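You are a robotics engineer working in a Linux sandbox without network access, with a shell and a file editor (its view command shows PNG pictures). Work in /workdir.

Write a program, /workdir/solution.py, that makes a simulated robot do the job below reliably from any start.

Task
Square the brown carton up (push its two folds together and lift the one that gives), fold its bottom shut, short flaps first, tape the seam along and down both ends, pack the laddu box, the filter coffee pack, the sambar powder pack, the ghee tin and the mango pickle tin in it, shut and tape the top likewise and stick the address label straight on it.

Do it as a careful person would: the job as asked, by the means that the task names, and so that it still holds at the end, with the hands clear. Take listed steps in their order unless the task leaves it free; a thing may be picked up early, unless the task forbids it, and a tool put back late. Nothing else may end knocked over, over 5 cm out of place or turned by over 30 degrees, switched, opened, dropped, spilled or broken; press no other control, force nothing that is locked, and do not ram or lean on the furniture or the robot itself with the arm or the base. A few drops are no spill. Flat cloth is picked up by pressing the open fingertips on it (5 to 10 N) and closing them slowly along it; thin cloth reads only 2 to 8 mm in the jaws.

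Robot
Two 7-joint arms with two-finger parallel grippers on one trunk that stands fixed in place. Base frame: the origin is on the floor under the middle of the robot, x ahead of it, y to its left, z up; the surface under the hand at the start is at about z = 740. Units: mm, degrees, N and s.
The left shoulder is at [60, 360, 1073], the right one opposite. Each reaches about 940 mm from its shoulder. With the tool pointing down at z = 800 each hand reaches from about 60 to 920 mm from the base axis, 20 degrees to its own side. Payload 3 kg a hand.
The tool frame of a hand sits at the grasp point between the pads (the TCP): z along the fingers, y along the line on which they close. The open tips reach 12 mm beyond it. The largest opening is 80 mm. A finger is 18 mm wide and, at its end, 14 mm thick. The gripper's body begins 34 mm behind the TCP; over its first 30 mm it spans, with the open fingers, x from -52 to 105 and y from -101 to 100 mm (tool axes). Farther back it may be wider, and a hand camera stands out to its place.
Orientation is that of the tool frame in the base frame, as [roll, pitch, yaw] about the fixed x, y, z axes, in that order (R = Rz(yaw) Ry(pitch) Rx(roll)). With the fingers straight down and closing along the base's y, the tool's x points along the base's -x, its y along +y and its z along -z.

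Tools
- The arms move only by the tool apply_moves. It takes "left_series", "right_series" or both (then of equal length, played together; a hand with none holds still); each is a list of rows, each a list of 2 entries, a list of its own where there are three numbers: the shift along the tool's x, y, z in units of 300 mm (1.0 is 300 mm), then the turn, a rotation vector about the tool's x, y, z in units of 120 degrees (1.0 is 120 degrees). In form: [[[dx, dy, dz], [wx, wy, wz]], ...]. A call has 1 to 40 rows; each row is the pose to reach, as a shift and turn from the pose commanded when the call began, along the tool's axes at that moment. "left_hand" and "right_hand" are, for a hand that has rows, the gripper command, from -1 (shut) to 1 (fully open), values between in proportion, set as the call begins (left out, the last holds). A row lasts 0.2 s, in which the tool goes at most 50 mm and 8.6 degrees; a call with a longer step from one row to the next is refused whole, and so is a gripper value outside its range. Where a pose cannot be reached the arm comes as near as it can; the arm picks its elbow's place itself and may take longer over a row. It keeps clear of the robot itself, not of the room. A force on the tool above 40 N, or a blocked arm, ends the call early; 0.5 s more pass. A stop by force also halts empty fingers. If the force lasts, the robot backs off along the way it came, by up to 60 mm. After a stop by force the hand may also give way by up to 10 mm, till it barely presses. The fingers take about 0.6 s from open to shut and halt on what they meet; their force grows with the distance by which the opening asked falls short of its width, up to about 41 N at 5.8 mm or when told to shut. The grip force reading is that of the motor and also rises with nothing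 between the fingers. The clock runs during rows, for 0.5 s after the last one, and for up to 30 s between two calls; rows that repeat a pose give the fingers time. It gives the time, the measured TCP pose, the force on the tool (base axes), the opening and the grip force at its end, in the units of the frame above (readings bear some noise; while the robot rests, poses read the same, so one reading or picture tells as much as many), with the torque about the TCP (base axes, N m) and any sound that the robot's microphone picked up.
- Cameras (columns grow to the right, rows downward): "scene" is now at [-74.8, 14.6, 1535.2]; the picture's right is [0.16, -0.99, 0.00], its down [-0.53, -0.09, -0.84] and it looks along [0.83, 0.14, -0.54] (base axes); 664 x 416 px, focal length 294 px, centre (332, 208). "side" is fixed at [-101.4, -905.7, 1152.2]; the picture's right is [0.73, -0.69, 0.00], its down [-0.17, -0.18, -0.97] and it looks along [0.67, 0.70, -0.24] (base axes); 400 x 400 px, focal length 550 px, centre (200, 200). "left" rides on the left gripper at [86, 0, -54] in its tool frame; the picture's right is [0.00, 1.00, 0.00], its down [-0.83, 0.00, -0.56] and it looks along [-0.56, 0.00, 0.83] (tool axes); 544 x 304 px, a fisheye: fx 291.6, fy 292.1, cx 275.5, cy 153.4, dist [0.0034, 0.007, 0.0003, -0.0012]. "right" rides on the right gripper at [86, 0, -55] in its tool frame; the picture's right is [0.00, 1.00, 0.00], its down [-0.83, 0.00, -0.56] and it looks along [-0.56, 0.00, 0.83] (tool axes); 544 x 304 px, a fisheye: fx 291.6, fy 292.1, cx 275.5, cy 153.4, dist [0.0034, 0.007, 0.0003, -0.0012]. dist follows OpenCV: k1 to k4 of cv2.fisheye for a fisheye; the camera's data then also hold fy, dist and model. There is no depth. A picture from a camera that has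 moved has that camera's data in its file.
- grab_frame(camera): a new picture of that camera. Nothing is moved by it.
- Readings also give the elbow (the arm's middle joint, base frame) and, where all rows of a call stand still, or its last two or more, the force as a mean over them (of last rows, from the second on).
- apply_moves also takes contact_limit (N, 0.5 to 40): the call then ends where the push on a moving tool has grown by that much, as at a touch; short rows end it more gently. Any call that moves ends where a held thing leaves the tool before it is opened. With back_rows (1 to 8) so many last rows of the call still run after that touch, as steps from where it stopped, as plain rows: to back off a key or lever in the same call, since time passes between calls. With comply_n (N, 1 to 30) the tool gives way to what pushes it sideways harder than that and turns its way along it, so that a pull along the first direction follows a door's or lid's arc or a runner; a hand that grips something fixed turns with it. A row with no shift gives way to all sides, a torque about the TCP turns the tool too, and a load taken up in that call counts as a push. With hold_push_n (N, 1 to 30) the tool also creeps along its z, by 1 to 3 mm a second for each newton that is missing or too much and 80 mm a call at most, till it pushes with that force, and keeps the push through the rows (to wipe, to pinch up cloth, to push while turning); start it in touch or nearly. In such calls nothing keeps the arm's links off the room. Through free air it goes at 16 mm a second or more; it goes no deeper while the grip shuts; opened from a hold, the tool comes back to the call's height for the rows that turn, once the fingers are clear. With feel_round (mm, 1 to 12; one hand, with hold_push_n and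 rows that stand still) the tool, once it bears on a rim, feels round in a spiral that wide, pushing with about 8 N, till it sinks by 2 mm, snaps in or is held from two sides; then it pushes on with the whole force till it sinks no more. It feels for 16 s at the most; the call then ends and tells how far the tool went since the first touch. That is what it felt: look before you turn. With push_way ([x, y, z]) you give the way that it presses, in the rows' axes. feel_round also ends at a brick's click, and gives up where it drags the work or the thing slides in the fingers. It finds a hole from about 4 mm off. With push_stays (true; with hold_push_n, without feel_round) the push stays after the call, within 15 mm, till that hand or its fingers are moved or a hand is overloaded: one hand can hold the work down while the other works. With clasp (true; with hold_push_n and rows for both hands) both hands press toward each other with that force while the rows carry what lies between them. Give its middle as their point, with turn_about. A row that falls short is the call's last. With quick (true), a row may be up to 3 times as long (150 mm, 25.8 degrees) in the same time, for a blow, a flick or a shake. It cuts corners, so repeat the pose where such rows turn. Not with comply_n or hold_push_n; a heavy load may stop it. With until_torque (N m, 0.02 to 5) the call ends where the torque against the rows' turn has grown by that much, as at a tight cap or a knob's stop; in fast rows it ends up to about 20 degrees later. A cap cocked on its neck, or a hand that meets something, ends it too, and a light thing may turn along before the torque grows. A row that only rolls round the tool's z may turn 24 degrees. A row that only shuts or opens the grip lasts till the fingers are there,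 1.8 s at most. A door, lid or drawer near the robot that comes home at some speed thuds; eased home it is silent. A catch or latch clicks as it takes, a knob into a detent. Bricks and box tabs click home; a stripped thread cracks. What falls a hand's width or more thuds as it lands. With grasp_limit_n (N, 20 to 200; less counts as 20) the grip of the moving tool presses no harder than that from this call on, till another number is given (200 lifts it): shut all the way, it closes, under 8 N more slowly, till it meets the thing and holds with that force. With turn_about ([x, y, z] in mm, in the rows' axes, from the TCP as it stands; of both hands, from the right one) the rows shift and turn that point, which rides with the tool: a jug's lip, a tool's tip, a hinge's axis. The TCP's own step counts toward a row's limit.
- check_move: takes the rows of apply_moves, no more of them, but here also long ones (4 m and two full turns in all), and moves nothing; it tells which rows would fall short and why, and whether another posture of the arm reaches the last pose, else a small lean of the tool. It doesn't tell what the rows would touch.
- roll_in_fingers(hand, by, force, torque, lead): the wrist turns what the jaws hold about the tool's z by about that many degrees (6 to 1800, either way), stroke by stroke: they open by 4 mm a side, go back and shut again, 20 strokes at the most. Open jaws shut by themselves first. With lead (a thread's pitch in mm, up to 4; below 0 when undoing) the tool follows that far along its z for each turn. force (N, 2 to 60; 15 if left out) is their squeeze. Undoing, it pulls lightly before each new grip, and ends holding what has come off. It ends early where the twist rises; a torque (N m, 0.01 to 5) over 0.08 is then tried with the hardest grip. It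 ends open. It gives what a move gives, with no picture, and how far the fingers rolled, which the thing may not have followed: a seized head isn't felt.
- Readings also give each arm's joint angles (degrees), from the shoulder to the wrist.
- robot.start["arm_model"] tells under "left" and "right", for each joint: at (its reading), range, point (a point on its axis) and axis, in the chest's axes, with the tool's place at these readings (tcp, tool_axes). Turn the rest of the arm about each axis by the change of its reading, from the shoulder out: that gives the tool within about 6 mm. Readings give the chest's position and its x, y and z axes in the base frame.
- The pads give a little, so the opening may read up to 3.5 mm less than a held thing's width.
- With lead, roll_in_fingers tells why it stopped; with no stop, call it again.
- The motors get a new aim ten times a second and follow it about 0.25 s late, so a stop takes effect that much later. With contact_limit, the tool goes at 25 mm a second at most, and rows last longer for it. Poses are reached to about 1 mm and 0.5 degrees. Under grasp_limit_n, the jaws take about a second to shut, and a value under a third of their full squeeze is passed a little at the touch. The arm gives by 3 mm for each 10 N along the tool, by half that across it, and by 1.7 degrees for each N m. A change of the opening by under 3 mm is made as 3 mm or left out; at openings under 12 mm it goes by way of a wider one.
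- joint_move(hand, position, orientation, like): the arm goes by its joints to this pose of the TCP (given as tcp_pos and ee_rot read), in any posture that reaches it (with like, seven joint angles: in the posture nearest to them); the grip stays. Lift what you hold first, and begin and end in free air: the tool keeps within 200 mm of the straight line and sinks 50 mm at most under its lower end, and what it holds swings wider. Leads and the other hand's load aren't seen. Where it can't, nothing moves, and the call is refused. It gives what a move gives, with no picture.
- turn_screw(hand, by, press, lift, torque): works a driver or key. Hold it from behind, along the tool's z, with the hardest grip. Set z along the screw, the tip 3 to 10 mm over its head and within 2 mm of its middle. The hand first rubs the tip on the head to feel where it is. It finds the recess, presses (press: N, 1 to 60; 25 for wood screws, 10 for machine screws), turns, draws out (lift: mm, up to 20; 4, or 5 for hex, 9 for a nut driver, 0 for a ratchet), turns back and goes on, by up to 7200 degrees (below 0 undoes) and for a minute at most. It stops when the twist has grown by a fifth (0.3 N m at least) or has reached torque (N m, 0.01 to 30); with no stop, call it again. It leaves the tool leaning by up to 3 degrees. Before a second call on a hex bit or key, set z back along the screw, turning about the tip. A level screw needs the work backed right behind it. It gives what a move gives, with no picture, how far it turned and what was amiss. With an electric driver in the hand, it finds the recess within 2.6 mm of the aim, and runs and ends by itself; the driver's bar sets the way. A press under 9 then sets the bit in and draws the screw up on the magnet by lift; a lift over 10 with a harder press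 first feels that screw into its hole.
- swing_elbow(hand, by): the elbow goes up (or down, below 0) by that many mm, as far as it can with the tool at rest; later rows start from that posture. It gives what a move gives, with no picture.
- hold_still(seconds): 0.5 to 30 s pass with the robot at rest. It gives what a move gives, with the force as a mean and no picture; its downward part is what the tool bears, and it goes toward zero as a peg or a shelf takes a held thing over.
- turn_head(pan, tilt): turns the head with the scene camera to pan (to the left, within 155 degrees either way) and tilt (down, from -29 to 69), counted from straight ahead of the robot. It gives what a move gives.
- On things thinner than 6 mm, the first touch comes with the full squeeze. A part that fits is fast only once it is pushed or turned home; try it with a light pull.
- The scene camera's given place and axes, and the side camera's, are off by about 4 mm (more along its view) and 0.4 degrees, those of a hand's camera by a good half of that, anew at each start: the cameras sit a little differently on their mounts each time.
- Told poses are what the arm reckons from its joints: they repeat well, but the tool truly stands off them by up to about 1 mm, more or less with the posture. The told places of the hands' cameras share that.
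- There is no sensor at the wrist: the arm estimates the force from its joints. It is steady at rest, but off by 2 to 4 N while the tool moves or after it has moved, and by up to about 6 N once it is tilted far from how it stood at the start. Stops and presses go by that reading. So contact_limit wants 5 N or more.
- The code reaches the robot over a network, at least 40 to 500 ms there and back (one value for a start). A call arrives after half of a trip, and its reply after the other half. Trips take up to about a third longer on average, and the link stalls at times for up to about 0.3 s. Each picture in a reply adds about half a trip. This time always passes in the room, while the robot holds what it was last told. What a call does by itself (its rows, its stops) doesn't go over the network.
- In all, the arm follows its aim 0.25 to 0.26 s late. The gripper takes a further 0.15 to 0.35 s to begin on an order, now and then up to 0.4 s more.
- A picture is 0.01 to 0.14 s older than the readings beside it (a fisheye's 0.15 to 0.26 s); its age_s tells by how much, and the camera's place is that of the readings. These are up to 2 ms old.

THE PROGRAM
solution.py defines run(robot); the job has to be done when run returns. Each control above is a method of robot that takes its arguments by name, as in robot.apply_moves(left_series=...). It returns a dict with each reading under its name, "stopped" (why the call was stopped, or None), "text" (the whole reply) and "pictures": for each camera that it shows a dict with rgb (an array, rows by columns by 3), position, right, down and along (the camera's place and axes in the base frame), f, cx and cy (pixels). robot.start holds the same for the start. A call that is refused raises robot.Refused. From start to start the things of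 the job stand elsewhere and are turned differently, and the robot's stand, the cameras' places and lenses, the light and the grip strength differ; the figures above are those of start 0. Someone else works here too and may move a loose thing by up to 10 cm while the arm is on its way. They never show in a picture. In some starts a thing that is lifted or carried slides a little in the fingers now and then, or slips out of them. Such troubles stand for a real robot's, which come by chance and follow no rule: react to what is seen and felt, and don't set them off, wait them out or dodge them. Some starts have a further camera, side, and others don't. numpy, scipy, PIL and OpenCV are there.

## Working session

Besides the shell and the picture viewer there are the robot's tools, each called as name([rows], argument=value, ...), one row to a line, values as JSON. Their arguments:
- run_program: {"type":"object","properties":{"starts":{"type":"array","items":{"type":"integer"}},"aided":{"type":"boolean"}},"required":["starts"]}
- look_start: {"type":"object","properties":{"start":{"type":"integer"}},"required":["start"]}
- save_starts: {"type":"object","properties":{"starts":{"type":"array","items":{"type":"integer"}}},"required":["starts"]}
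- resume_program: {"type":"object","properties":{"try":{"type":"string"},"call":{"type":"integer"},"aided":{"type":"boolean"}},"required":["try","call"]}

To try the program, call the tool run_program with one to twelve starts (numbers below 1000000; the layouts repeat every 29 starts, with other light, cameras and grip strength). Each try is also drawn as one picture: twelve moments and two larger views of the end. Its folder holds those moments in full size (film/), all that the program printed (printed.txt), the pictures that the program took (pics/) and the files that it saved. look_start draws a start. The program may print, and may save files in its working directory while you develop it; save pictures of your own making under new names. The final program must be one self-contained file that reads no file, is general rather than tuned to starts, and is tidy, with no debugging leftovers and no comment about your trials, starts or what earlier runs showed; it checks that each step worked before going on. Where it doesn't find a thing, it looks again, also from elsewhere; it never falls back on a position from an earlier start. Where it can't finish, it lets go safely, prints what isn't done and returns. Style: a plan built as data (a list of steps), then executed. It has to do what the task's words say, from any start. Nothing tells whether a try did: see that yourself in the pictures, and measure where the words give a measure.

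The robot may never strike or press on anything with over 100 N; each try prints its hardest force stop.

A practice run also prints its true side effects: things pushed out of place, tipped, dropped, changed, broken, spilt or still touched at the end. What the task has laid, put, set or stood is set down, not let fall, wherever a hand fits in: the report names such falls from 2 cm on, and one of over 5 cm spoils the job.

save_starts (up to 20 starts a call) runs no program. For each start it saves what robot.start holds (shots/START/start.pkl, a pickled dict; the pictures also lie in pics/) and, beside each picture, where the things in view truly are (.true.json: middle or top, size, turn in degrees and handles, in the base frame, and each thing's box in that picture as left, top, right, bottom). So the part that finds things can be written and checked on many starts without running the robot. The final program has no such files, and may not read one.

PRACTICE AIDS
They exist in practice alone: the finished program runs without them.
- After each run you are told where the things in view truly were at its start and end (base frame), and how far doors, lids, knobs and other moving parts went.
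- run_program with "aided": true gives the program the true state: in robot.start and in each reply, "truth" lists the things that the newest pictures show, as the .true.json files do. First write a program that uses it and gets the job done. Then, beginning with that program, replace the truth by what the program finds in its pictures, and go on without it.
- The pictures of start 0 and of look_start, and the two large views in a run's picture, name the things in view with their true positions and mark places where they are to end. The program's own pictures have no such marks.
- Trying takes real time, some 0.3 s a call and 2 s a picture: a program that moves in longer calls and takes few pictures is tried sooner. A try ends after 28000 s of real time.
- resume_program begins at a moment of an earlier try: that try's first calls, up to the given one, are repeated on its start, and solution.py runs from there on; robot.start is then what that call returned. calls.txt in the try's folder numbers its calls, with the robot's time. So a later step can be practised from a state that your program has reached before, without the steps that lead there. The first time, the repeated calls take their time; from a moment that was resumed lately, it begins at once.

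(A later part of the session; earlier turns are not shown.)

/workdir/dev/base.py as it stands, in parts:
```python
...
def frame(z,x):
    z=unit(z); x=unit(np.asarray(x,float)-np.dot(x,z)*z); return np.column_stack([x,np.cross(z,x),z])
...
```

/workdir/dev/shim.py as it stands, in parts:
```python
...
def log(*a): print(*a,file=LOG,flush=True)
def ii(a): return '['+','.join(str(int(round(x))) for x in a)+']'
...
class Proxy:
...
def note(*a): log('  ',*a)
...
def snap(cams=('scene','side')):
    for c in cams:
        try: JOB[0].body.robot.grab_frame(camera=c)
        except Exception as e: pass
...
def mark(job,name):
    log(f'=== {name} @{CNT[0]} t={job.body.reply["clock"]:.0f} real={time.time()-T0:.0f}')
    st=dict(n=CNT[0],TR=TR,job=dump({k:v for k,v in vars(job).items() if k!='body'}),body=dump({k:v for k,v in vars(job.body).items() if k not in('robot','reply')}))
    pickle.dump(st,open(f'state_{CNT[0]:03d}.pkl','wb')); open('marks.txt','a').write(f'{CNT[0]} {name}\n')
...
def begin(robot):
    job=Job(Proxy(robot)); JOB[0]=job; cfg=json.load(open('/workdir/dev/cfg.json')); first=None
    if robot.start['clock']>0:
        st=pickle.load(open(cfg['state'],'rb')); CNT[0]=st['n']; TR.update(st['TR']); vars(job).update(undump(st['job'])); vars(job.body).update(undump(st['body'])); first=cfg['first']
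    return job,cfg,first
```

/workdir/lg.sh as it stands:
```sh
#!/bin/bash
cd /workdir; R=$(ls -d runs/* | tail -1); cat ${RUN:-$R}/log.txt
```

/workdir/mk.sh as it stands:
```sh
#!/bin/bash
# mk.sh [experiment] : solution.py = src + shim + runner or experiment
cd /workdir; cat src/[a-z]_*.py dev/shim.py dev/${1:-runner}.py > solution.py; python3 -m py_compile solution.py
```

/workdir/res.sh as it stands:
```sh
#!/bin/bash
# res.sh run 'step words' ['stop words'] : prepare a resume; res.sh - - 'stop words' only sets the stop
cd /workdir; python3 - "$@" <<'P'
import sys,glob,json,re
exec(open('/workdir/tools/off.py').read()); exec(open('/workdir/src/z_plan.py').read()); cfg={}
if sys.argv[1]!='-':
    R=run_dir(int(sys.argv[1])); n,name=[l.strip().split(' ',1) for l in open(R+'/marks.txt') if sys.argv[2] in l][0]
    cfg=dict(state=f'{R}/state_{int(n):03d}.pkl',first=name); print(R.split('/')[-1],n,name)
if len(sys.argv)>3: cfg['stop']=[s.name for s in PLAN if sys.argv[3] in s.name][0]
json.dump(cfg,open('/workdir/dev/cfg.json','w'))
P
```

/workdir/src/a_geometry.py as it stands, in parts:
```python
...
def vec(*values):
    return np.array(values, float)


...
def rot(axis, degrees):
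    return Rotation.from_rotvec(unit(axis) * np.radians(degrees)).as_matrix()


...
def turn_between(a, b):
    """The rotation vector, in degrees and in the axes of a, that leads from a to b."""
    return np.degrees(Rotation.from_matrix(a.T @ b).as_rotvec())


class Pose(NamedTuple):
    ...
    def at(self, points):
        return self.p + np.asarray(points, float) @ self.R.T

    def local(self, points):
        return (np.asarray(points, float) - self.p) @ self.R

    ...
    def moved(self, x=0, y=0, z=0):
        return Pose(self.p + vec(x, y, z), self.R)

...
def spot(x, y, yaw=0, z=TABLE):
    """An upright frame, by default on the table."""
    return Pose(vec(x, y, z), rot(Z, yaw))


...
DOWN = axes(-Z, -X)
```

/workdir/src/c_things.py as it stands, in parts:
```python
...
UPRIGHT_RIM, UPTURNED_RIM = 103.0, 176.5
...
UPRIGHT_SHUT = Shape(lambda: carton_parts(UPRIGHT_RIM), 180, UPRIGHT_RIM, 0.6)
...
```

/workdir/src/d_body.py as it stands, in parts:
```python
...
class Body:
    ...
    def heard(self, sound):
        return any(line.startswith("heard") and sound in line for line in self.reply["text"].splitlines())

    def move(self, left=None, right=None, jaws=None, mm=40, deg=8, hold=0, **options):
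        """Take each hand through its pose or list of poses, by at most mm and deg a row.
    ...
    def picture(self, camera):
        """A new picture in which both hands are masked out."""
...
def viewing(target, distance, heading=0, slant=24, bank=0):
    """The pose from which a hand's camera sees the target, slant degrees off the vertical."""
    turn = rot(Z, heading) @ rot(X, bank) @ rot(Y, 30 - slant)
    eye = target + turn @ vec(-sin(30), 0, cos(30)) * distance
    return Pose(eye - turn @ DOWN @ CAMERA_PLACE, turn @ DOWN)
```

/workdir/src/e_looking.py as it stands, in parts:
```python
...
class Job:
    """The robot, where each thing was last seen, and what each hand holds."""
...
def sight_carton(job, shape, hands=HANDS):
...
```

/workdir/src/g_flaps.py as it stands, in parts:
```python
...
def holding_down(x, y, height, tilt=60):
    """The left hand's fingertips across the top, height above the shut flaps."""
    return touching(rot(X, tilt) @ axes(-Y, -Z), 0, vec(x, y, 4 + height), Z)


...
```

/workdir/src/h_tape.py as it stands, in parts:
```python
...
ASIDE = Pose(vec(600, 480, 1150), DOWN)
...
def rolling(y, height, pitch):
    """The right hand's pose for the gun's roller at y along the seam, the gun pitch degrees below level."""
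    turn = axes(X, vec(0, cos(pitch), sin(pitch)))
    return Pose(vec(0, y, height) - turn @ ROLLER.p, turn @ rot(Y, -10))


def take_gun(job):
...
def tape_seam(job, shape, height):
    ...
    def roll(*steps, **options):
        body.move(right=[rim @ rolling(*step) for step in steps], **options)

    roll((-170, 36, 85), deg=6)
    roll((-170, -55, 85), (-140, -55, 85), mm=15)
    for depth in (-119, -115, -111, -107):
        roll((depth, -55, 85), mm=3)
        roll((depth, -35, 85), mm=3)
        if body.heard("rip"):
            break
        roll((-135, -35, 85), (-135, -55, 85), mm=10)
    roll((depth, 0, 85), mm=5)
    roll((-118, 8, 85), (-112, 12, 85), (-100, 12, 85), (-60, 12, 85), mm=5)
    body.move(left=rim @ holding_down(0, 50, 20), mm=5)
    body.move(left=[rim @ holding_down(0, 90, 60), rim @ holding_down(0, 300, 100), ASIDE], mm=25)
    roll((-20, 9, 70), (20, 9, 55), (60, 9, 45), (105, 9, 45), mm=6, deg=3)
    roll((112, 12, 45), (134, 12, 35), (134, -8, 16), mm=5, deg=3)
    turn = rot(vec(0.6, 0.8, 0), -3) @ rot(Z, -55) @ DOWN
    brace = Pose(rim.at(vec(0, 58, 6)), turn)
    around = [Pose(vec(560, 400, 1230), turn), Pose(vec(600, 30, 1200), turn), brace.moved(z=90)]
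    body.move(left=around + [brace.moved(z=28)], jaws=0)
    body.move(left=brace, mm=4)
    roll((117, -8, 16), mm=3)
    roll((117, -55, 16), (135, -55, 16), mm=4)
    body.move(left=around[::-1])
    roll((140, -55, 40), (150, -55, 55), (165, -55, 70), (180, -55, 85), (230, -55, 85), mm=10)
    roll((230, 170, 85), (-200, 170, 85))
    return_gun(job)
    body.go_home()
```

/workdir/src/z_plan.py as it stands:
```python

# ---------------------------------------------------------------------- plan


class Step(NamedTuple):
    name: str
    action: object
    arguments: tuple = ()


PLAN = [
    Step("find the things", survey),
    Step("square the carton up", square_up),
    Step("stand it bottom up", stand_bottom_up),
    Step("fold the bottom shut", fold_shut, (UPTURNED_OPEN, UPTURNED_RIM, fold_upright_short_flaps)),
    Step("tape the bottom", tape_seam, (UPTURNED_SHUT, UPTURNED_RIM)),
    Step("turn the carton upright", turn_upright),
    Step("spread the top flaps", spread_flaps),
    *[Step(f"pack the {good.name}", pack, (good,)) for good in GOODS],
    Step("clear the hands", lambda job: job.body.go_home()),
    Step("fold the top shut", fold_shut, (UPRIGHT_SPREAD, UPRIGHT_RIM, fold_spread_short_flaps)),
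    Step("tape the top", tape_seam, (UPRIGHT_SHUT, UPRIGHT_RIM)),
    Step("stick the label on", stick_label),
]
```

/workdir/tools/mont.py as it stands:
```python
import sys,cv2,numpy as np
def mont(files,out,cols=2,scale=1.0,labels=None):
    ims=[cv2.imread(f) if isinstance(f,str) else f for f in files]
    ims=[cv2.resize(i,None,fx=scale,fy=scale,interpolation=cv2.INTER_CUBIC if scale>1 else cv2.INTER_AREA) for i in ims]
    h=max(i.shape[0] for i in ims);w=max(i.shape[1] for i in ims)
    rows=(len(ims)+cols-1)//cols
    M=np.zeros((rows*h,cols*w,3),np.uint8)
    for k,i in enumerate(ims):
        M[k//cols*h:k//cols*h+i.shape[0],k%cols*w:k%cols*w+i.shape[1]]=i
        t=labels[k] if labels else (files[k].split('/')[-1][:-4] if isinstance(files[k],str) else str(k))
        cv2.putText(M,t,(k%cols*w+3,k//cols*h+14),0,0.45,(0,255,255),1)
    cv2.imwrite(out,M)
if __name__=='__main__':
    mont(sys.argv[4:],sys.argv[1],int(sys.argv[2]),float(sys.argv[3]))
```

resume_program(try="058_start19", call=217, aided=true)

```text
start 19: the program ran to its end; ended at 647 s after 51 calls; force stops 0; side effects: parcel gun is still touched; picture: runs/059_start19/film.png
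truly, at the start (base frame, mm): brown carton middle [715.0, -65.0, 742.0], turned -90.0 degrees; laddu box middle [630.0, 240.0, 757.0], turned 2.0 degrees; brown carton inside top [670.0, -65.0, 818.0], turned -90.0 degrees; filter coffee pack middle [630.0, 130.0, 758.0], turned 2.0 degrees; sambar powder pack middle [775.0, 240.0, 755.0], turned 2.0 degrees; ghee tin middle [755.0, 135.0, 760.0], turned -90.0 degrees; mango pickle tin middle [850.0, 135.0, 760.0], turned -90.0 degrees; address label middle [920.0, -310.0, 815.0], turned -90.0 degrees; brown carton back bottom flap middle [626.0, -215.0, 751.0], turned to 0.0 degrees (shut 90.0, open 0.0); brown carton right bottom flap middle [630.0, -250.0, 744.0], turned to -0.0 degrees (shut 90.0, open 0.0); brown carton back wall middle [715.0, -215.0, 751.0], turned to 178.0 degrees (shut 90.0, open 0.0); brown carton right wall middle [715.0, -251.0, 744.0], turned to 2.0 degrees (shut 90.0, open 0.0); brown carton back top flap middle [804.0, -215.0, 751.0], turned to 0.0 degrees (shut 90.0, open 0.0); brown carton front bottom flap middle [626.0, -65.0, 742.0], turned to 0.0 degrees (shut 90.0, open 0.0); brown carton left bottom flap middle [630.0, -30.0, 748.0], turned to 0.0 degrees (shut 90.0, open 0.0); red tape gun middle [744.0, -496.0, 769.0], turned 10.0 degrees
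truly, at the end (base frame, mm): brown carton middle [741.0, -206.0, 792.0], turned -103.0 degrees; laddu box middle [663.0, -235.0, 765.0], turned -12.0 degrees; filter coffee pack middle [682.0, -152.0, 765.0], turned -12.0 degrees; sambar powder pack middle [680.0, -156.0, 798.0], turned -13.0 degrees; ghee tin middle [635.0, -227.0, 802.0], turned -90.0 degrees; mango pickle tin middle [688.0, -240.0, 802.0], turned -92.0 degrees; address label middle [920.0, -310.0, 815.0], turned -90.0 degrees; red tape gun middle [722.0, 59.0, 921.0], turned -103.0 degrees; brown carton left top flap middle [683.0, -119.0, 839.0], turned to 90.0 degrees (shut 90.0, open 0.0); brown carton back top flap middle [628.0, -184.0, 843.0], turned to 90.3 degrees (shut 90.0, open 0.0); brown carton front top flap middle [704.0, -198.0, 843.0], turned to 90.3 degrees (shut 90.0, open 0.0); brown carton left wall middle [690.0, -82.0, 792.0], turned to 88.6 degrees (shut 90.0, open 0.0); brown carton right top flap middle [648.0, -263.0, 839.0], turned to 90.0 degrees (shut 90.0, open 0.0); brown carton back wall middle [590.0, -175.0, 792.0], turned to 91.4 degrees (shut 90.0, open 0.0); brown carton left bottom flap middle [683.0, -119.0, 745.0], turned to 89.7 degrees (shut 90.0, open 0.0); brown carton back bottom flap middle [628.0, -184.0, 742.0], turned to 90.0 degrees (shut 90.0, open 0.0)
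truly, parts that move: brown carton back bottom flap turns from 90 (shut) to 0 (open) degrees: 0 at the start, 0 to 90.2 on the way, 90 at the end; brown carton right bottom flap turns from 90 (shut) to 0 (open) degrees: -0 at the start, -0 to 90 on the way, 89.7 at the end; brown carton back wall turns from 90 (shut) to 0 (open) degrees: 178 at the start, 91.4 to 178 on the way, 91.4 at the end; brown carton right wall turns from 90 (shut) to 0 (open) degrees: 2 at the start, 2 to 88.6 on the way, 88.6 at the end; brown carton back top flap turns from 90 (shut) to 0 (open) degrees: 0 at the start, -100.5 to 90.3 on the way, 90.3 at the end; brown carton front bottom flap turns from 90 (shut) to 0 (open) degrees: 0 at the start, 0 to 90.2 on the way, 90 at the end; brown carton left bottom flap turns from 90 (shut) to 0 (open) degrees: 0 at the start, 0 to 89.9 on the way, 89.7 at the end; brown carton right top flap turns from 90 (shut) to 0 (open) degrees: 0 at the start, -104.5 to 101.6 on the way, 90 at the end
```

```bash
cd /workdir && ./lg.sh | cut -c1-170 | head -150
```

```text
=== fold the top shut @217 t=502 real=187
#218 L[621,-60,1073] R[621,-319,1072] | C[734,-207,792]-15 btf=-50 ftf=-51 ltf=-52 rtf=-52 
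   see UPRIGHT_SPREAD [659,-190] -14.1 [52,53,52,51] m0.72 s0.97 err[ 0.7 -3.1] 0.9
#221 L[719,44,838] w80.0 R[600,-425,838] w80.0 | C[734,-207,792]-15 ltf=-52 rtf=-52 
#222 L[644,-82,835] R[676,-298,835] F[-3,1,3] | C[734,-207,792]-15 btf=-50 ftf=-51 ltf=86 rtf=86 
#223 L[644,-81,820] R[676,-298,821] e[1,2,3]/0 F[-2,3,7] | C[734,-207,792]-15 btf=-50 ltf=102 rtf=102 
#224 L[632,-128,907] R[674,-304,830] | C[734,-207,792]-15 btf=-50 ftf=-51 ltf=50 rtf=93 
#225 L[618,-180,855] F[-1,4,4] | C[734,-207,792]-15 btf=-50 ftf=-51 rtf=93 
#226 R[653,-391,919] | C[734,-207,792]-15 btf=-50 ltf=88 rtf=88 
#227 R[728,-366,865] F[-4,5,-1] w69.9 | C[734,-207,792]-15 btf=-50 ltf=88 rtf=88 
#228 R[719,-312,899] F[-4,4,-2] | C[734,-207,792]-15 btf=-50 ftf=-38 ltf=88 rtf=88 
#229 R[718,-312,899] F[-5,4,1] w2.9 | C[735,-207,792]-15 btf=-50 ftf=-11 ltf=88 rtf=88 
#230 R[650,-296,864] e[2,-1,3]/1 | C[733,-209,797]-16t92 btf=-50 ftf=72 
#231 L[758,-116,911] | C[729,-206,795]-15t91 btf=-50 ftf=72 rtf=88 
#232 L[757,-115,873] F[0,-2,6] | C[728,-206,793]-15 ftf=73 rtf=88 
#233 R[648,-294,863] F[-4,2,2] w9.2 | C[728,-205,792]-15 ftf=73 rtf=88 
#234 R[641,-324,863] F[-5,5,-2] | C[728,-205,792]-15 ftf=73 rtf=88 
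#235 L[756,-114,861] e[-2,2,3]/0 F[0,0,5] R[679,-338,903] F[-5,4,-1] | C[728,-205,792]-15 ftf=86 
#236 R[516,-313,866] F[-4,4,-3] w69.9 | C[728,-205,792]-15 btf=-50 ftf=86 
#237 R[550,-270,899] F[-5,3,-3] | C[728,-205,792]-15 btf=-32 ftf=86 
#238 R[549,-270,899] F[-7,3,-2] w2.9 | C[732,-205,792]-13 btf=-9 ftf=87 
#239 R[620,-287,863] F[-8,4,-1] | C[740,-208,792]-14t89 btf=72 
#240 L[682,-142,926] (rF[-7,6,-1]) | C[741,-208,792]-14t89 btf=72 ftf=46 ltf=88 
#241 L[682,-142,877] F[2,0,5] (rF[-7,5,-2]) | C[741,-208,792]-14t89 btf=72 ftf=64 
#242 R[621,-287,864] F[-6,2,0] w9.4 | C[742,-208,792]-13 btf=67 ftf=63 
#243 R[612,-316,864] F[-5,5,0] | C[742,-208,792]-13 btf=67 ftf=63 
#244 L[677,-141,860] e[5,1,11]/1 F[7,-1,18] q[8,64,42,70,-12,46,-70] | C[741,-207,792]-13  
#245 (lF[4,0,18]) R[600,-340,1150] | C[741,-207,792]-13  
=== tape the top @245 t=580 real=309
#246 (lF[3,1,20]) R[621,-249,1045] | C[741,-207,792]-13  
   see UPRIGHT_SHUT [664,-190] -13.1  m0.96 s0.72 err[-1.7 -0.6] -0.1
#248 (lF[4,2,19]) R[682,-516,972] | C[741,-207,792]-13  
   see TAPE_GUN [712,-521] 10.0  m0.87 s0.96 
#250 (lF[3,2,20]) R[712,-521,804] w49.7 | C[741,-207,792]-13  
#251 (lF[3,1,19]) R[712,-521,770] | C[741,-207,792]-13  
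#252 (lF[4,1,19]) R[713,-521,770] w22.0 | C[741,-207,792]-13  
#253 (lF[3,1,19]) R[712,-521,969] F[-2,-1,-4] | C[741,-207,792]-13  
#254 (lF[3,2,19]) R[680,-419,1081] | C[741,-207,792]-13  
#255 (lF[3,2,19]) R[621,-372,1058] F[-2,-1,-6] | C[741,-207,792]-13  
#256 (lF[3,1,19]) R[628,-343,967] F[-3,1,-5] | C[741,-207,792]-13  
#257 (lF[3,2,19]) R[632,-325,967] e[-1,-2,0]/2 F[-5,-6,-6] | C[741,-207,792]-13   heard: rip
#258 (lF[3,2,19]) R[633,-325,987] e[0,-2,-1]/2 F[-4,-5,-7] | C[741,-207,792]-13   heard: snap, rip
#259 (lF[3,2,19]) R[633,-325,1021] e[0,-2,-1]/2 F[-2,-3,-5] | C[741,-207,792]-13   heard: rip
#260 (lF[4,0,18]) R[646,-264,1037] e[0,1,3]/0 F[-4,-1,2] | C[741,-207,792]-13   heard: rrip
#261 L[676,-140,882] | C[741,-206,792]-13  
#262 L[600,480,1149] | C[741,-206,792]-13  
#263 R[698,-43,1006] e[-1,1,3]/2 F[-2,1,4] | C[741,-206,792]-13   heard: rrrrrrip
#264 R[711,12,1004] e[0,0,3]/1 F[-2,-1,4] | C[741,-206,792]-13   heard: rrip
#265 R[731,98,915] F[-2,-1,-6] | C[741,-206,792]-13  
#266 L[676,-128,948] e[-2,6,71]/0 w0.0 q[15,59,44,57,-39,73,-2] | C[741,-206,792]-13   left hand out of reach, approached as far as the arm can: row 25 (row 25: the arm w
FAIL Trouble('the left hand fell short of its pose')
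```

```bash
cd /workdir && R=runs/059_start19; python3 - <<'E'
import cv2
a=cv2.imread('/workdir/runs/059_start19/p268_side.png'); cv2.imwrite('/workdir/v/a.png',cv2.resize(a[120:340,100:380],None,fx=4,fy=4,interpolation=cv2.INTER_CUBIC))
E
grep -n "row 25" $R/log.txt | cut -c100-420
```

```text
 out of reach, approached as far as the arm can: row 25 (row 25: the arm would meet the other arm; short by 10.0 mm and 0.0 degrees)
```

View /workdir/v/a.png

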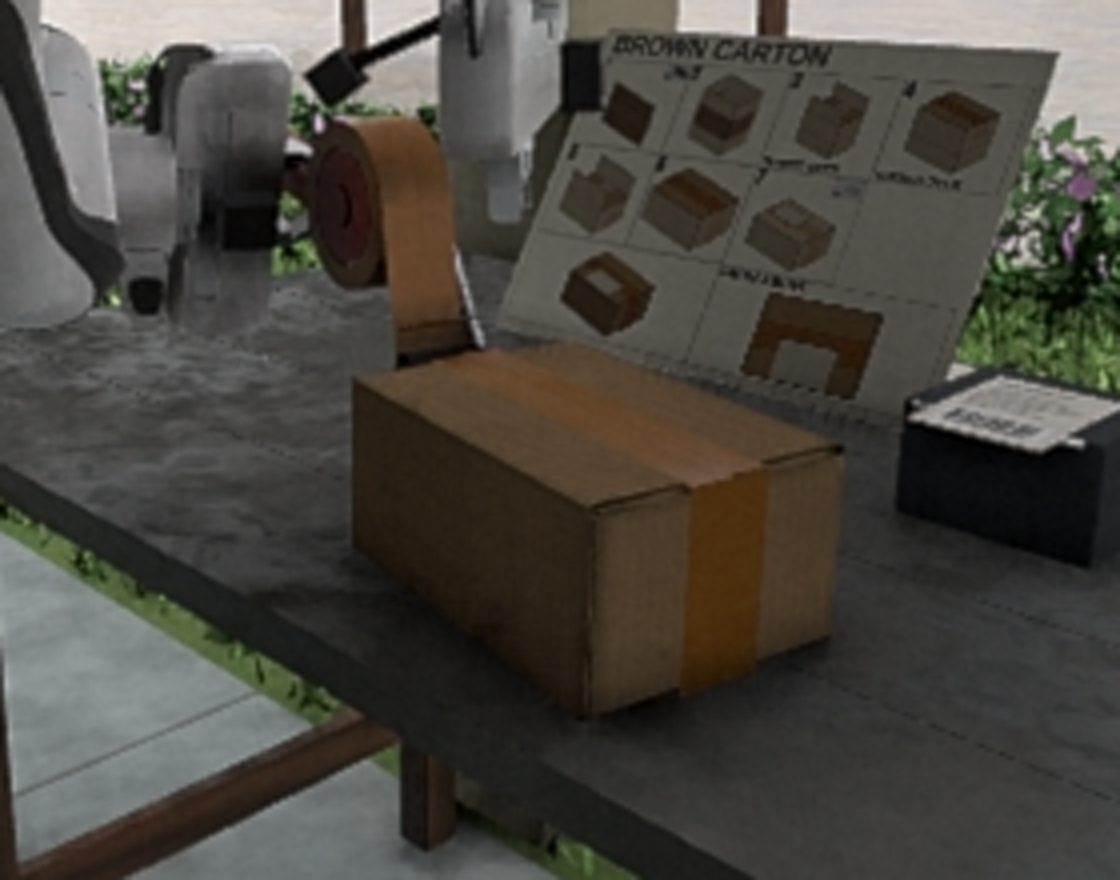

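```bash
cd /workdir && ls v | head -80; ls -t runs/00[1-6]*/ | head -60
```

```text
a.png
b.png
c.png
log.txt
t1.py
t2.py
t3.py
runs/006_start19/:
film
b_right.json
printed.txt
b_right.png
pics
b_left.json
b_left.png
b_side.json
b_side.png
b_scene.json
b_scene.png
a_right.json
a_right.png
a_left.json
a_left.png
a_side.json
a_side.png
a_scene.json
a_scene.png
solution.py
calls.txt
film.png

runs/005_start19/:
film
hand3.json
hand3.png
pics
hand2.json
hand2.png
printed.txt
hand1.json
hand1.png
hand0.json
hand0.png
label1.json
label1.png
label0.json
label0.png
card1.json
card1.png
card0.json
card0.png
solution.py
calls.txt
film.png

runs/004_start19/:
film
scene.json
scene.png
pics
printed.txt
card.json
card.png
label_a.json
label_a.png
gun_a.json
gun_a.png
```

```bash
cd /workdir && python3 tools/mont.py v/a.png 1 2.2 runs/005_start19/card0.png runs/005_start19/card1.png
```

```text
(no output)
```

View /workdir/v/a.png

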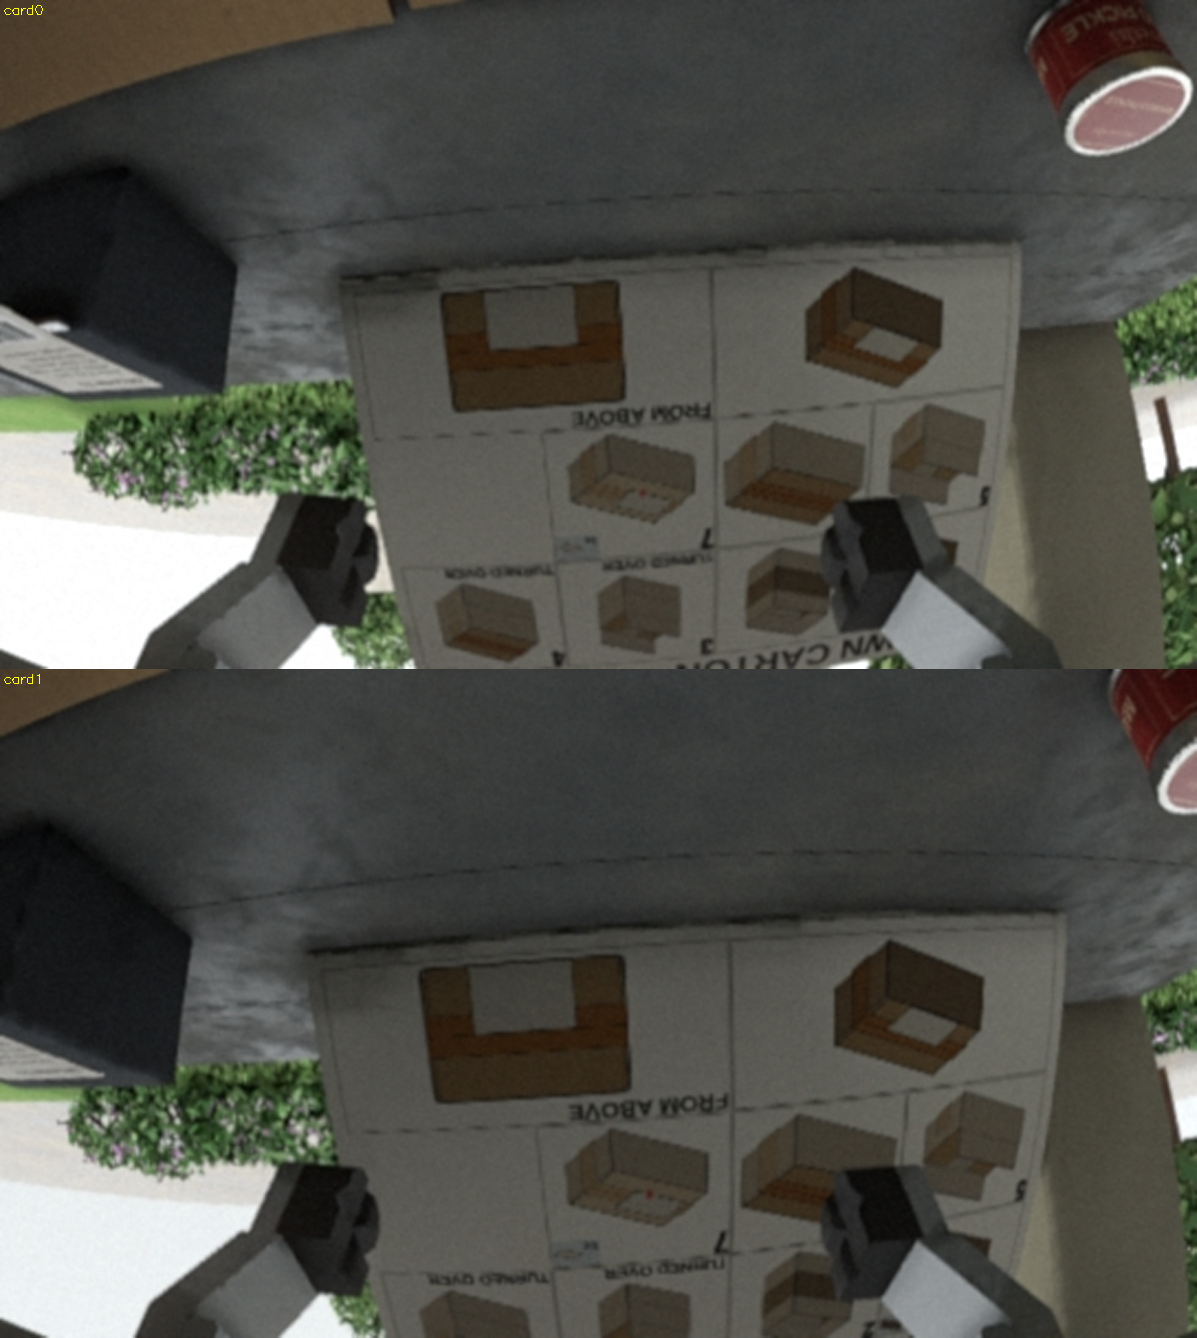

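```bash
cd /workdir && python3 - <<'E'
def sub(f,a,b,c=1):
    s=open(f).read(); assert a in s,(f,a); open(f,'w').write(s.replace(a,b,c))
f='src/h_tape.py'
sub(f,"""    body.move(left=around + [brace.moved(z=28)], jaws=0)
    body.move(left=brace, mm=4)
""","""    body.move(left=around + [brace.moved(z=28)], right=body.aim["right"], jaws=0)
    body.move(left=brace, right=body.aim["right"], mm=4)
    note(body.reply['left_elbow'],body.reply['right_elbow'],body.reply['right_joint angles'])
""")
sub(f,"""if body.heard("rip"):""","""if body.heard("rip") and not body.heard("snap"):""")
E
./mk.sh; ./res.sh 59 'tape the top'
```

```text
059_start19 245 tape the top
```

resume_program(try="059_start19", call=245, aided=true)

```text
start 19: the program ran to its end; ended at 669 s after 33 calls; force stops 0; side effects: parcel gun is still touched; picture: runs/060_start19/film.png
truly, at the start (base frame, mm): brown carton middle [715.0, -65.0, 742.0], turned -90.0 degrees; laddu box middle [630.0, 240.0, 757.0], turned 2.0 degrees; brown carton inside top [670.0, -65.0, 818.0], turned -90.0 degrees; filter coffee pack middle [630.0, 130.0, 758.0], turned 2.0 degrees; sambar powder pack middle [775.0, 240.0, 755.0], turned 2.0 degrees; ghee tin middle [755.0, 135.0, 760.0], turned -90.0 degrees; mango pickle tin middle [850.0, 135.0, 760.0], turned -90.0 degrees; address label middle [920.0, -310.0, 815.0], turned -90.0 degrees; brown carton back bottom flap middle [626.0, -215.0, 751.0], turned to 0.0 degrees (shut 90.0, open 0.0); brown carton right bottom flap middle [630.0, -250.0, 744.0], turned to -0.0 degrees (shut 90.0, open 0.0); brown carton back wall middle [715.0, -215.0, 751.0], turned to 178.0 degrees (shut 90.0, open 0.0); brown carton right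 wall middle [715.0, -251.0, 744.0], turned to 2.0 degrees (shut 90.0, open 0.0); brown carton back top flap middle [804.0, -215.0, 751.0], turned to 0.0 degrees (shut 90.0, open 0.0); brown carton front bottom flap middle [626.0, -65.0, 742.0], turned to 0.0 degrees (shut 90.0, open 0.0); brown carton left bottom flap middle [630.0, -30.0, 748.0], turned to 0.0 degrees (shut 90.0, open 0.0); red tape gun middle [744.0, -496.0, 769.0], turned 10.0 degrees
truly, at the end (base frame, mm): brown carton middle [741.0, -206.0, 792.0], turned -103.0 degrees; laddu box middle [663.0, -235.0, 765.0], turned -12.0 degrees; filter coffee pack middle [681.0, -152.0, 765.0], turned -12.0 degrees; sambar powder pack middle [679.0, -156.0, 798.0], turned -13.0 degrees; ghee tin middle [635.0, -227.0, 802.0], turned -90.0 degrees; mango pickle tin middle [688.0, -239.0, 802.0], turned -92.0 degrees; address label middle [920.0, -310.0, 815.0], turned -90.0 degrees; red tape gun middle [719.0, 58.0, 920.0], turned -103.0 degrees; brown carton left top flap middle [682.0, -119.0, 839.0], turned to 90.0 degrees (shut 90.0, open 0.0); brown carton back top flap middle [627.0, -184.0, 843.0], turned to 90.3 degrees (shut 90.0, open 0.0); brown carton front top flap middle [703.0, -197.0, 843.0], turned to 90.3 degrees (shut 90.0, open 0.0); brown carton left wall middle [690.0, -81.0, 792.0], turned to 88.6 degrees (shut 90.0, open 0.0); brown carton right top flap middle [648.0, -262.0, 839.0], turned to 90.0 degrees (shut 90.0, open 0.0); brown carton back wall middle [590.0, -175.0, 792.0], turned to 91.4 degrees (shut 90.0, open 0.0); brown carton left bottom flap middle [682.0, -119.0, 745.0], turned to 89.7 degrees (shut 90.0, open 0.0); brown carton back bottom flap middle [627.0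, -184.0, 742.0], turned to 90.0 degrees (shut 90.0, open 0.0)
truly, parts that move: brown carton back bottom flap turns from 90 (shut) to 0 (open) degrees: 0 at the start, 0 to 90.2 on the way, 90 at the end; brown carton right bottom flap turns from 90 (shut) to 0 (open) degrees: -0 at the start, -0 to 89.9 on the way, 89.7 at the end; brown carton back wall turns from 90 (shut) to 0 (open) degrees: 178 at the start, 91.4 to 178 on the way, 91.4 at the end; brown carton right wall turns from 90 (shut) to 0 (open) degrees: 2 at the start, 2 to 88.6 on the way, 88.6 at the end; brown carton back top flap turns from 90 (shut) to 0 (open) degrees: 0 at the start, -50.3 to 90.3 on the way, 90.3 at the end; brown carton front bottom flap turns from 90 (shut) to 0 (open) degrees: 0 at the start, 0 to 90.2 on the way, 90 at the end; brown carton left bottom flap turns from 90 (shut) to 0 (open) degrees: 0 at the start, 0 to 89.9 on the way, 89.7 at the end; brown carton right top flap turns from 90 (shut) to 0 (open) degrees: -52.4 at the start, -52.4 to 101.6 on the way, 90 at the end
```

```bash
cd /workdir && ./lg.sh | cut -c1-190 | tail -n +10 | head -150
```

```text
#254 (lF[2,2,16]) R[680,-421,1079] F[1,-2,-4] | C[741,-206,792]-13  
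#255 (lF[1,3,17]) R[619,-372,1057] F[-2,-1,-7] | C[741,-206,792]-13  
#256 (lF[2,2,16]) R[626,-342,967] F[-3,-1,-8] | C[741,-206,792]-13  
#257 (lF[1,3,17]) R[631,-325,966] e[0,-3,-1]/2 F[-4,-5,-5] | C[741,-206,792]-13   heard: rip
#258 (lF[2,3,16]) R[631,-324,986] e[0,-3,-1]/2 F[-4,-5,-6] | C[741,-206,792]-13   heard: snap, rip
#259 (lF[2,2,16]) R[628,-337,967] F[0,-1,-5] | C[741,-206,792]-13  
#260 (lF[1,3,17]) R[632,-321,968] e[0,-4,0]/2 F[-3,-7,-5] | C[741,-206,792]-13   heard: snap, rip
#261 (lF[1,3,17]) R[632,-320,987] e[0,-3,0]/2 F[-5,-6,-7] | C[741,-206,792]-13   heard: snap, rip
#262 (lF[1,3,17]) R[627,-337,967] F[-3,0,-5] | C[741,-206,792]-13  
#263 (lF[1,3,17]) R[633,-317,968] e[0,-4,1]/2 F[-3,-8,-5] | C[741,-206,792]-13   heard: snap, rip
#264 (lF[1,3,17]) R[633,-317,986] e[0,-3,-1]/2 F[-5,-6,-7] | C[741,-206,792]-13   heard: snap, rip
#265 (lF[2,3,16]) R[627,-337,967] F[-1,0,-7] | C[741,-206,792]-13   heard: rip
#266 (lF[1,3,17]) R[634,-313,967] e[0,-4,0]/2 F[-2,-9,-6] | C[741,-206,792]-13   heard: snap, rip
#267 (lF[1,3,16]) R[633,-312,987] e[-1,-3,-1]/2 F[-3,-6,-7] | C[741,-206,792]-13   heard: snap, rip
#268 (lF[1,3,17]) R[627,-337,967] F[-2,-1,-6] | C[741,-206,792]-13  
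#269 (lF[1,3,17]) R[634,-313,1022] e[0,-4,-1]/2 F[-4,-6,-6] | C[741,-206,792]-13   heard: rip
#270 (lF[3,2,16]) R[646,-264,1041] e[1,0,7]/1 F[-3,-1,7] | C[741,-206,792]-13   heard: rip
#271 L[672,-136,884] e[-2,2,2]/0 | C[741,-206,792]-13   heard: rip
#272 L[598,480,1152] F[1,4,2] | C[741,-206,792]-13  
#273 R[696,-41,1007] e[1,0,4]/1 F[-2,-2,5] | C[741,-206,792]-13   heard: rrrrrip
#274 R[709,13,1005] e[0,0,4]/1 F[-2,-2,6] | C[741,-206,792]-13   heard: rrip
#275 R[728,99,915] F[-1,1,-5] | C[741,-206,792]-13  
#276 L[673,-130,939] e[-2,2,62]/0 w0.0 q[13,62,49,58,-44,73,0] R[728,100,915] F[-1,-1,-4] w22.0 | C[741,-206,792]-13   left hand out of reach, approached as far as the arm can: row 26 (row 2
FAIL Trouble('the left hand fell short of its pose')
```

```bash
cd /workdir && cat > dev/x4.py <<'E'
def run(robot):
    job,cfg,first=begin(robot); body=job.body; height=UPRIGHT_RIM
    rim = sight_carton(job, UPRIGHT_SHUT, ["right"]).frame.moved(z=height)
    take_gun(job)
    def roll(*steps, **options):
        body.move(right=[rim @ rolling(*step) for step in steps], **options)
    roll((-170, 36, 85), deg=6)
    roll((-170, -40, 85), (-140, -40, 85), mm=15)
    roll((-119,-40,85),mm=3)
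    roll((-119,-20,85),mm=3)
    roll((-119, 0, 85), mm=5)
    roll((-118, 8, 85), (-112, 12, 85), (-100, 12, 85), (-60, 12, 85), mm=5)
    body.move(left=rim @ holding_down(0, 50, 20), mm=5)
    body.move(left=[rim @ holding_down(0, 90, 60), rim @ holding_down(0, 300, 100), ASIDE], mm=25)
    roll((-20, 9, 70), (20, 9, 55), (60, 9, 45), (105, 9, 45), mm=6, deg=3)
    roll((112, 12, 45), (134, 12, 35), (134, -8, 16), mm=5, deg=3)
    mark(job,'brace')
    roll((122,-8,16),mm=3)
    for l,h in ((120,-20),(118,-32),(116,-45)): roll((l,h,16),mm=3)
    roll((135,-45,16),mm=4)
    roll((140, -45, 40), (150, -45, 55), (165, -45, 70), (180, -45, 85), (230, -45, 85), mm=10)
    roll((230, 170, 85), (-200, 170, 85))
    body.move(left=viewing(rim.at(vec(0,114,-50)),250,-104,50)); body.picture('left'); snap()
E
./mk.sh x4
```

```text
(no output)
```

resume_program(try="059_start19", call=245, aided=true)

```text
start 19: the program ran to its end; ended at 660 s after 31 calls; force stops 0; side effects: parcel gun is still touched; picture: runs/061_start19/film.png
truly, at the start (base frame, mm): brown carton middle [715.0, -65.0, 742.0], turned -90.0 degrees; laddu box middle [630.0, 240.0, 757.0], turned 2.0 degrees; brown carton inside top [670.0, -65.0, 818.0], turned -90.0 degrees; filter coffee pack middle [630.0, 130.0, 758.0], turned 2.0 degrees; sambar powder pack middle [775.0, 240.0, 755.0], turned 2.0 degrees; ghee tin middle [755.0, 135.0, 760.0], turned -90.0 degrees; mango pickle tin middle [850.0, 135.0, 760.0], turned -90.0 degrees; address label middle [920.0, -310.0, 815.0], turned -90.0 degrees; brown carton back bottom flap middle [626.0, -215.0, 751.0], turned to 0.0 degrees (shut 90.0, open 0.0); brown carton right bottom flap middle [630.0, -250.0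, 744.0], turned to -0.0 degrees (shut 90.0, open 0.0); brown carton back wall middle [715.0, -215.0, 751.0], turned to 178.0 degrees (shut 90.0, open 0.0); brown carton right wall middle [715.0, -251.0, 744.0], turned to 2.0 degrees (shut 90.0, open 0.0); brown carton back top flap middle [804.0, -215.0, 751.0], turned to 0.0 degrees (shut 90.0, open 0.0); brown carton front bottom flap middle [626.0, -65.0, 742.0], turned to 0.0 degrees (shut 90.0, open 0.0); brown carton left bottom flap middle [630.0, -30.0, 748.0], turned to 0.0 degrees (shut 90.0, open 0.0); red tape gun middle [744.0, -496.0, 769.0], turned 10.0 degrees
truly, at the end (base frame, mm): brown carton middle [739.0, -213.0, 792.0], turned -103.0 degrees; address label middle [920.0, -310.0, 815.0], turned -90.0 degrees; red tape gun middle [607.0, -420.0, 1159.0], turned -104.0 degrees; brown carton left top flap middle [681.0, -126.0, 839.0], turned to 89.7 degrees (shut 90.0, open 0.0); brown carton left wall middle [689.0, -88.0, 792.0], turned to 88.6 degrees (shut 90.0, open 0.0); brown carton front top flap middle [702.0, -204.0, 843.0], turned to 90.0 degrees (shut 90.0, open 0.0); brown carton back top flap middle [626.0, -191.0, 843.0], turned to 90.0 degrees (shut 90.0, open 0.0); brown carton back wall middle [589.0, -182.0, 792.0], turned to 91.4 degrees (shut 90.0, open 0.0); brown carton right top flap middle [647.0, -269.0, 839.0], turned to 89.7 degrees (shut 90.0, open 0.0); brown carton right wall middle [639.0, -307.0, 792.0], turned to 88.6 degrees (shut 90.0, open 0.0); leaflet middle [1129.0, 10.0, 873.0], turned -90.0 degrees; label feeder middle [946.0, -310.0, 777.0], turned -90.0 degrees
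truly, parts that move: brown carton back bottom flap turns from 90 (shut) to 0 (open) degrees: 0 at the start, 0 to 0 on the way, 0 at the end; brown carton right bottom flap turns from 90 (shut) to 0 (open) degrees: -0 at the start, -0 to -0 on the way, -0 at the end; brown carton back wall turns from 90 (shut) to 0 (open) degrees: 178 at the start, 91.4 to 178 on the way, 91.4 at the end; brown carton right wall turns from 90 (shut) to 0 (open) degrees: 2 at the start, 2 to 88.6 on the way, 88.6 at the end; brown carton back top flap turns from 90 (shut) to 0 (open) degrees: 0 at the start, 0 to 90 on the way, 90 at the end; brown carton front bottom flap turns from 90 (shut) to 0 (open) degrees: 0 at the start, 0 to 0 on the way, 0 at the end; brown carton left bottom flap turns from 90 (shut) to 0 (open) degrees: 0 at the start, 0 to 0 on the way, 0 at the end; brown carton left top flap turns from 90 (shut) to 0 (open) degrees: 89.7 at the start, 89.7 to 89.7 on the way, 89.7 at the end
```

```bash
cd /workdir && ./lg.sh | cut -c1-190 | tail -n +10 | head -150; R=$(ls -d runs/* | tail -1); python3 tools/mont.py v/a.png 2 1.3 $(ls $R/p*_left.png | tail -1) $(ls $R/p*_side.png | tail -1)
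```

```text
#257 (lF[2,2,16]) R[630,-324,982] e[0,-2,0]/2 F[-4,-4,-6] | C[741,-206,792]-13   heard: rip
#258 (lF[1,3,16]) R[630,-324,1002] e[0,-2,-1]/2 F[-5,-6,-7] | C[741,-206,792]-13   heard: rip
#259 (lF[1,3,17]) R[630,-323,1023] e[0,-1,1]/2 F[-3,-5,-4] | C[741,-206,792]-13   heard: rip
#260 (lF[3,1,16]) R[643,-264,1036] F[-3,-2,2] | C[741,-206,792]-13   heard: rrip
#261 L[670,-137,884] e[-3,1,2]/0 | C[741,-206,792]-13  
#262 L[598,480,1153] e[-2,0,3]/0 | C[741,-206,792]-13  
#263 R[694,-42,1005] F[-2,-3,4] | C[741,-206,792]-13   heard: rrrrrrip
#264 R[706,13,1002] | C[741,-206,792]-13   heard: rrip
#265 R[727,99,916] F[-2,-1,-6] | C[741,-206,792]-13  
=== brace @265 t=638 real=125
#266 R[724,89,916] F[-1,2,-6] | C[741,-206,792]-13  
#267 R[724,85,903] F[-2,2,-6] | C[740,-209,792]-13  
#268 R[723,84,892] F[-2,1,-4] | C[740,-211,792]-13  
#269 R[722,82,878] F[-1,2,-4] | C[739,-213,792]-13  
#270 R[727,100,878] F[-1,-1,-6] | C[739,-213,792]-13  
#271 R[708,18,977] F[-2,-1,-6] | C[739,-213,792]-13   heard: snap
#272 R[612,-401,1192] F[-1,1,-6] | C[739,-213,792]-13  
#273 L[706,11,934] | C[739,-213,792]-13  
```

View /workdir/v/a.png

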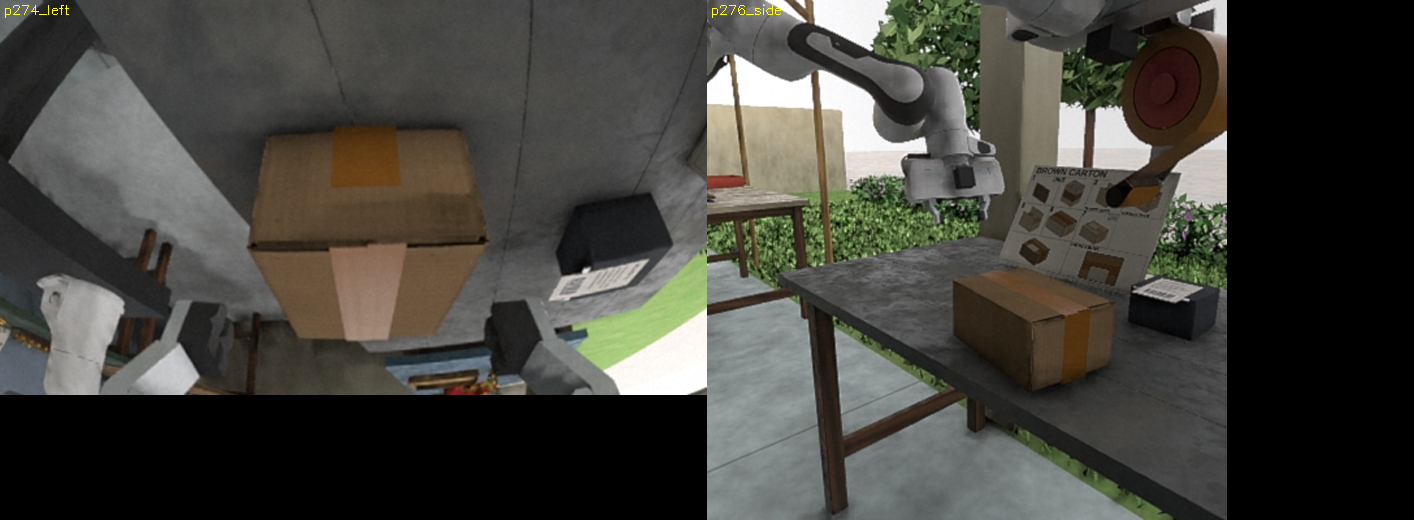

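```bash
cd /workdir && cat > dev/x5.py <<'E'
import re
def rows_of(o,poses): return [[(o.local(p.p)/300).tolist(),(turn_between(o.R,p.R)/120).tolist()] for p in poses]
def chk(b,L):
    r=b.robot._r.check_move(left_series=rows_of(b.aim['left'],L)); t=r['text']
    return ' | '.join(f"{m[0][0]}:{m[1][:24]} {m[2][:22]}" for m in re.findall(r'(left|right) hand would fall short: row ([\d, ]+) \(row \d+: ([^;]*)',t)) or 'ok'
def run(robot):
    job=Job(Proxy(robot)); JOB[0]=job; b=job.body
    rim=spot(664,-190,-13,843)
    turn=rot(vec(0.6,0.8,0),-3)@rot(Z,-55)@DOWN
    def st(): log('   ',ii(b.reply['left_elbow']),ii(b.reply['left_joint angles']),ii(b.reply['right_elbow']),ii(b.reply['right_joint angles']))
    def probe():
        st()
        for x,l in ((0,58),(40,58),(-40,58),(0,10)):
            for yaw in (-55,0):
                t=rot(vec(0.6,0.8,0),-3)@rot(Z,yaw)@DOWN; brace=Pose(rim.at(vec(x,l,6)),t)
                log((x,l,yaw),chk(b,[brace.moved(z=z) for z in range(140,-61,-20)]))
    b.move(left=[Pose(vec(560,400,1230),turn),Pose(vec(600,30,1200),turn)],jaws=0); probe()
    b.reply=b.robot.swing_elbow(hand='left',by=100); probe()
    b.reply=b.robot.swing_elbow(hand='right',by=-60); probe()
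    b.reply=b.robot.swing_elbow(hand='right',by=-60); probe()
    snap()
E
./mk.sh x5
```

```text
(no output)
```

resume_program(try="061_start19", call=265)

```text
start 19: the program ran to its end; ended at 651 s after 38 calls; force stops 0; side effects: parcel gun is still touched; picture: runs/062_start19/film.png
truly, at the start (base frame, mm): brown carton middle [715.0, -65.0, 742.0], turned -90.0 degrees; laddu box middle [630.0, 240.0, 757.0], turned 2.0 degrees; brown carton inside top [670.0, -65.0, 818.0], turned -90.0 degrees; filter coffee pack middle [630.0, 130.0, 758.0], turned 2.0 degrees; sambar powder pack middle [775.0, 240.0, 755.0], turned 2.0 degrees; ghee tin middle [755.0, 135.0, 760.0], turned -90.0 degrees; mango pickle tin middle [850.0, 135.0, 760.0], turned -90.0 degrees; address label middle [920.0, -310.0, 815.0], turned -90.0 degrees; brown carton back bottom flap middle [626.0, -215.0, 751.0], turned to 0.0 degrees (shut 90.0, open 0.0); brown carton right bottom flap middle [630.0, -250.0, 744.0], turned to -0.0 degrees (shut 90.0, open 0.0); brown carton back wall middle [715.0, -215.0, 751.0], turned to 178.0 degrees (shut 90.0, open 0.0); brown carton right wall middle [715.0, -251.0, 744.0], turned to 2.0 degrees (shut 90.0, open 0.0); brown carton back top flap middle [804.0, -215.0, 751.0], turned to 0.0 degrees (shut 90.0, open 0.0); brown carton front bottom flap middle [626.0, -65.0, 742.0], turned to 0.0 degrees (shut 90.0, open 0.0); brown carton left bottom flap middle [630.0, -30.0, 748.0], turned to 0.0 degrees (shut 90.0, open 0.0); red tape gun middle [744.0, -496.0, 769.0], turned 10.0 degrees
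truly, at the end (base frame, mm): brown carton middle [741.0, -206.0, 792.0], turned -103.0 degrees; address label middle [920.0, -310.0, 815.0], turned -90.0 degrees; red tape gun middle [718.0, 61.0, 923.0], turned -103.0 degrees; brown carton left wall middle [690.0, -81.0, 792.0], turned to 88.6 degrees (shut 90.0, open 0.0); brown carton left top flap middle [682.0, -119.0, 839.0], turned to 89.7 degrees (shut 90.0, open 0.0); brown carton front top flap middle [704.0, -197.0, 843.0], turned to 90.0 degrees (shut 90.0, open 0.0); brown carton back top flap middle [627.0, -184.0, 843.0], turned to 90.0 degrees (shut 90.0, open 0.0); brown carton back wall middle [590.0, -175.0, 792.0], turned to 91.4 degrees (shut 90.0, open 0.0); brown carton right top flap middle [649.0, -262.0, 839.0], turned to 89.7 degrees (shut 90.0, open 0.0); leaflet middle [1129.0, 10.0, 873.0], turned -90.0 degrees; brown carton right wall middle [641.0, -300.0, 792.0], turned to 88.6 degrees (shut 90.0, open 0.0)
truly, parts that move: brown carton back bottom flap turns from 90 (shut) to 0 (open) degrees: 0 at the start, 0 to 0 on the way, 0 at the end; brown carton right bottom flap turns from 90 (shut) to 0 (open) degrees: -0 at the start, -0 to -0 on the way, -0 at the end; brown carton back wall turns from 90 (shut) to 0 (open) degrees: 178 at the start, 91.4 to 178 on the way, 91.4 at the end; brown carton right wall turns from 90 (shut) to 0 (open) degrees: 2 at the start, 2 to 88.6 on the way, 88.6 at the end; brown carton back top flap turns from 90 (shut) to 0 (open) degrees: 0 at the start, 0 to 90 on the way, 90 at the end; brown carton front bottom flap turns from 90 (shut) to 0 (open) degrees: 0 at the start, 0 to 0 on the way, 0 at the end; brown carton left bottom flap turns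 from 90 (shut) to 0 (open) degrees: 0 at the start, 0 to 0 on the way, 0 at the end; brown carton left top flap turns from 90 (shut) to 0 (open) degrees: 89.7 at the start, 89.7 to 89.7 on the way, 89.7 at the end
```

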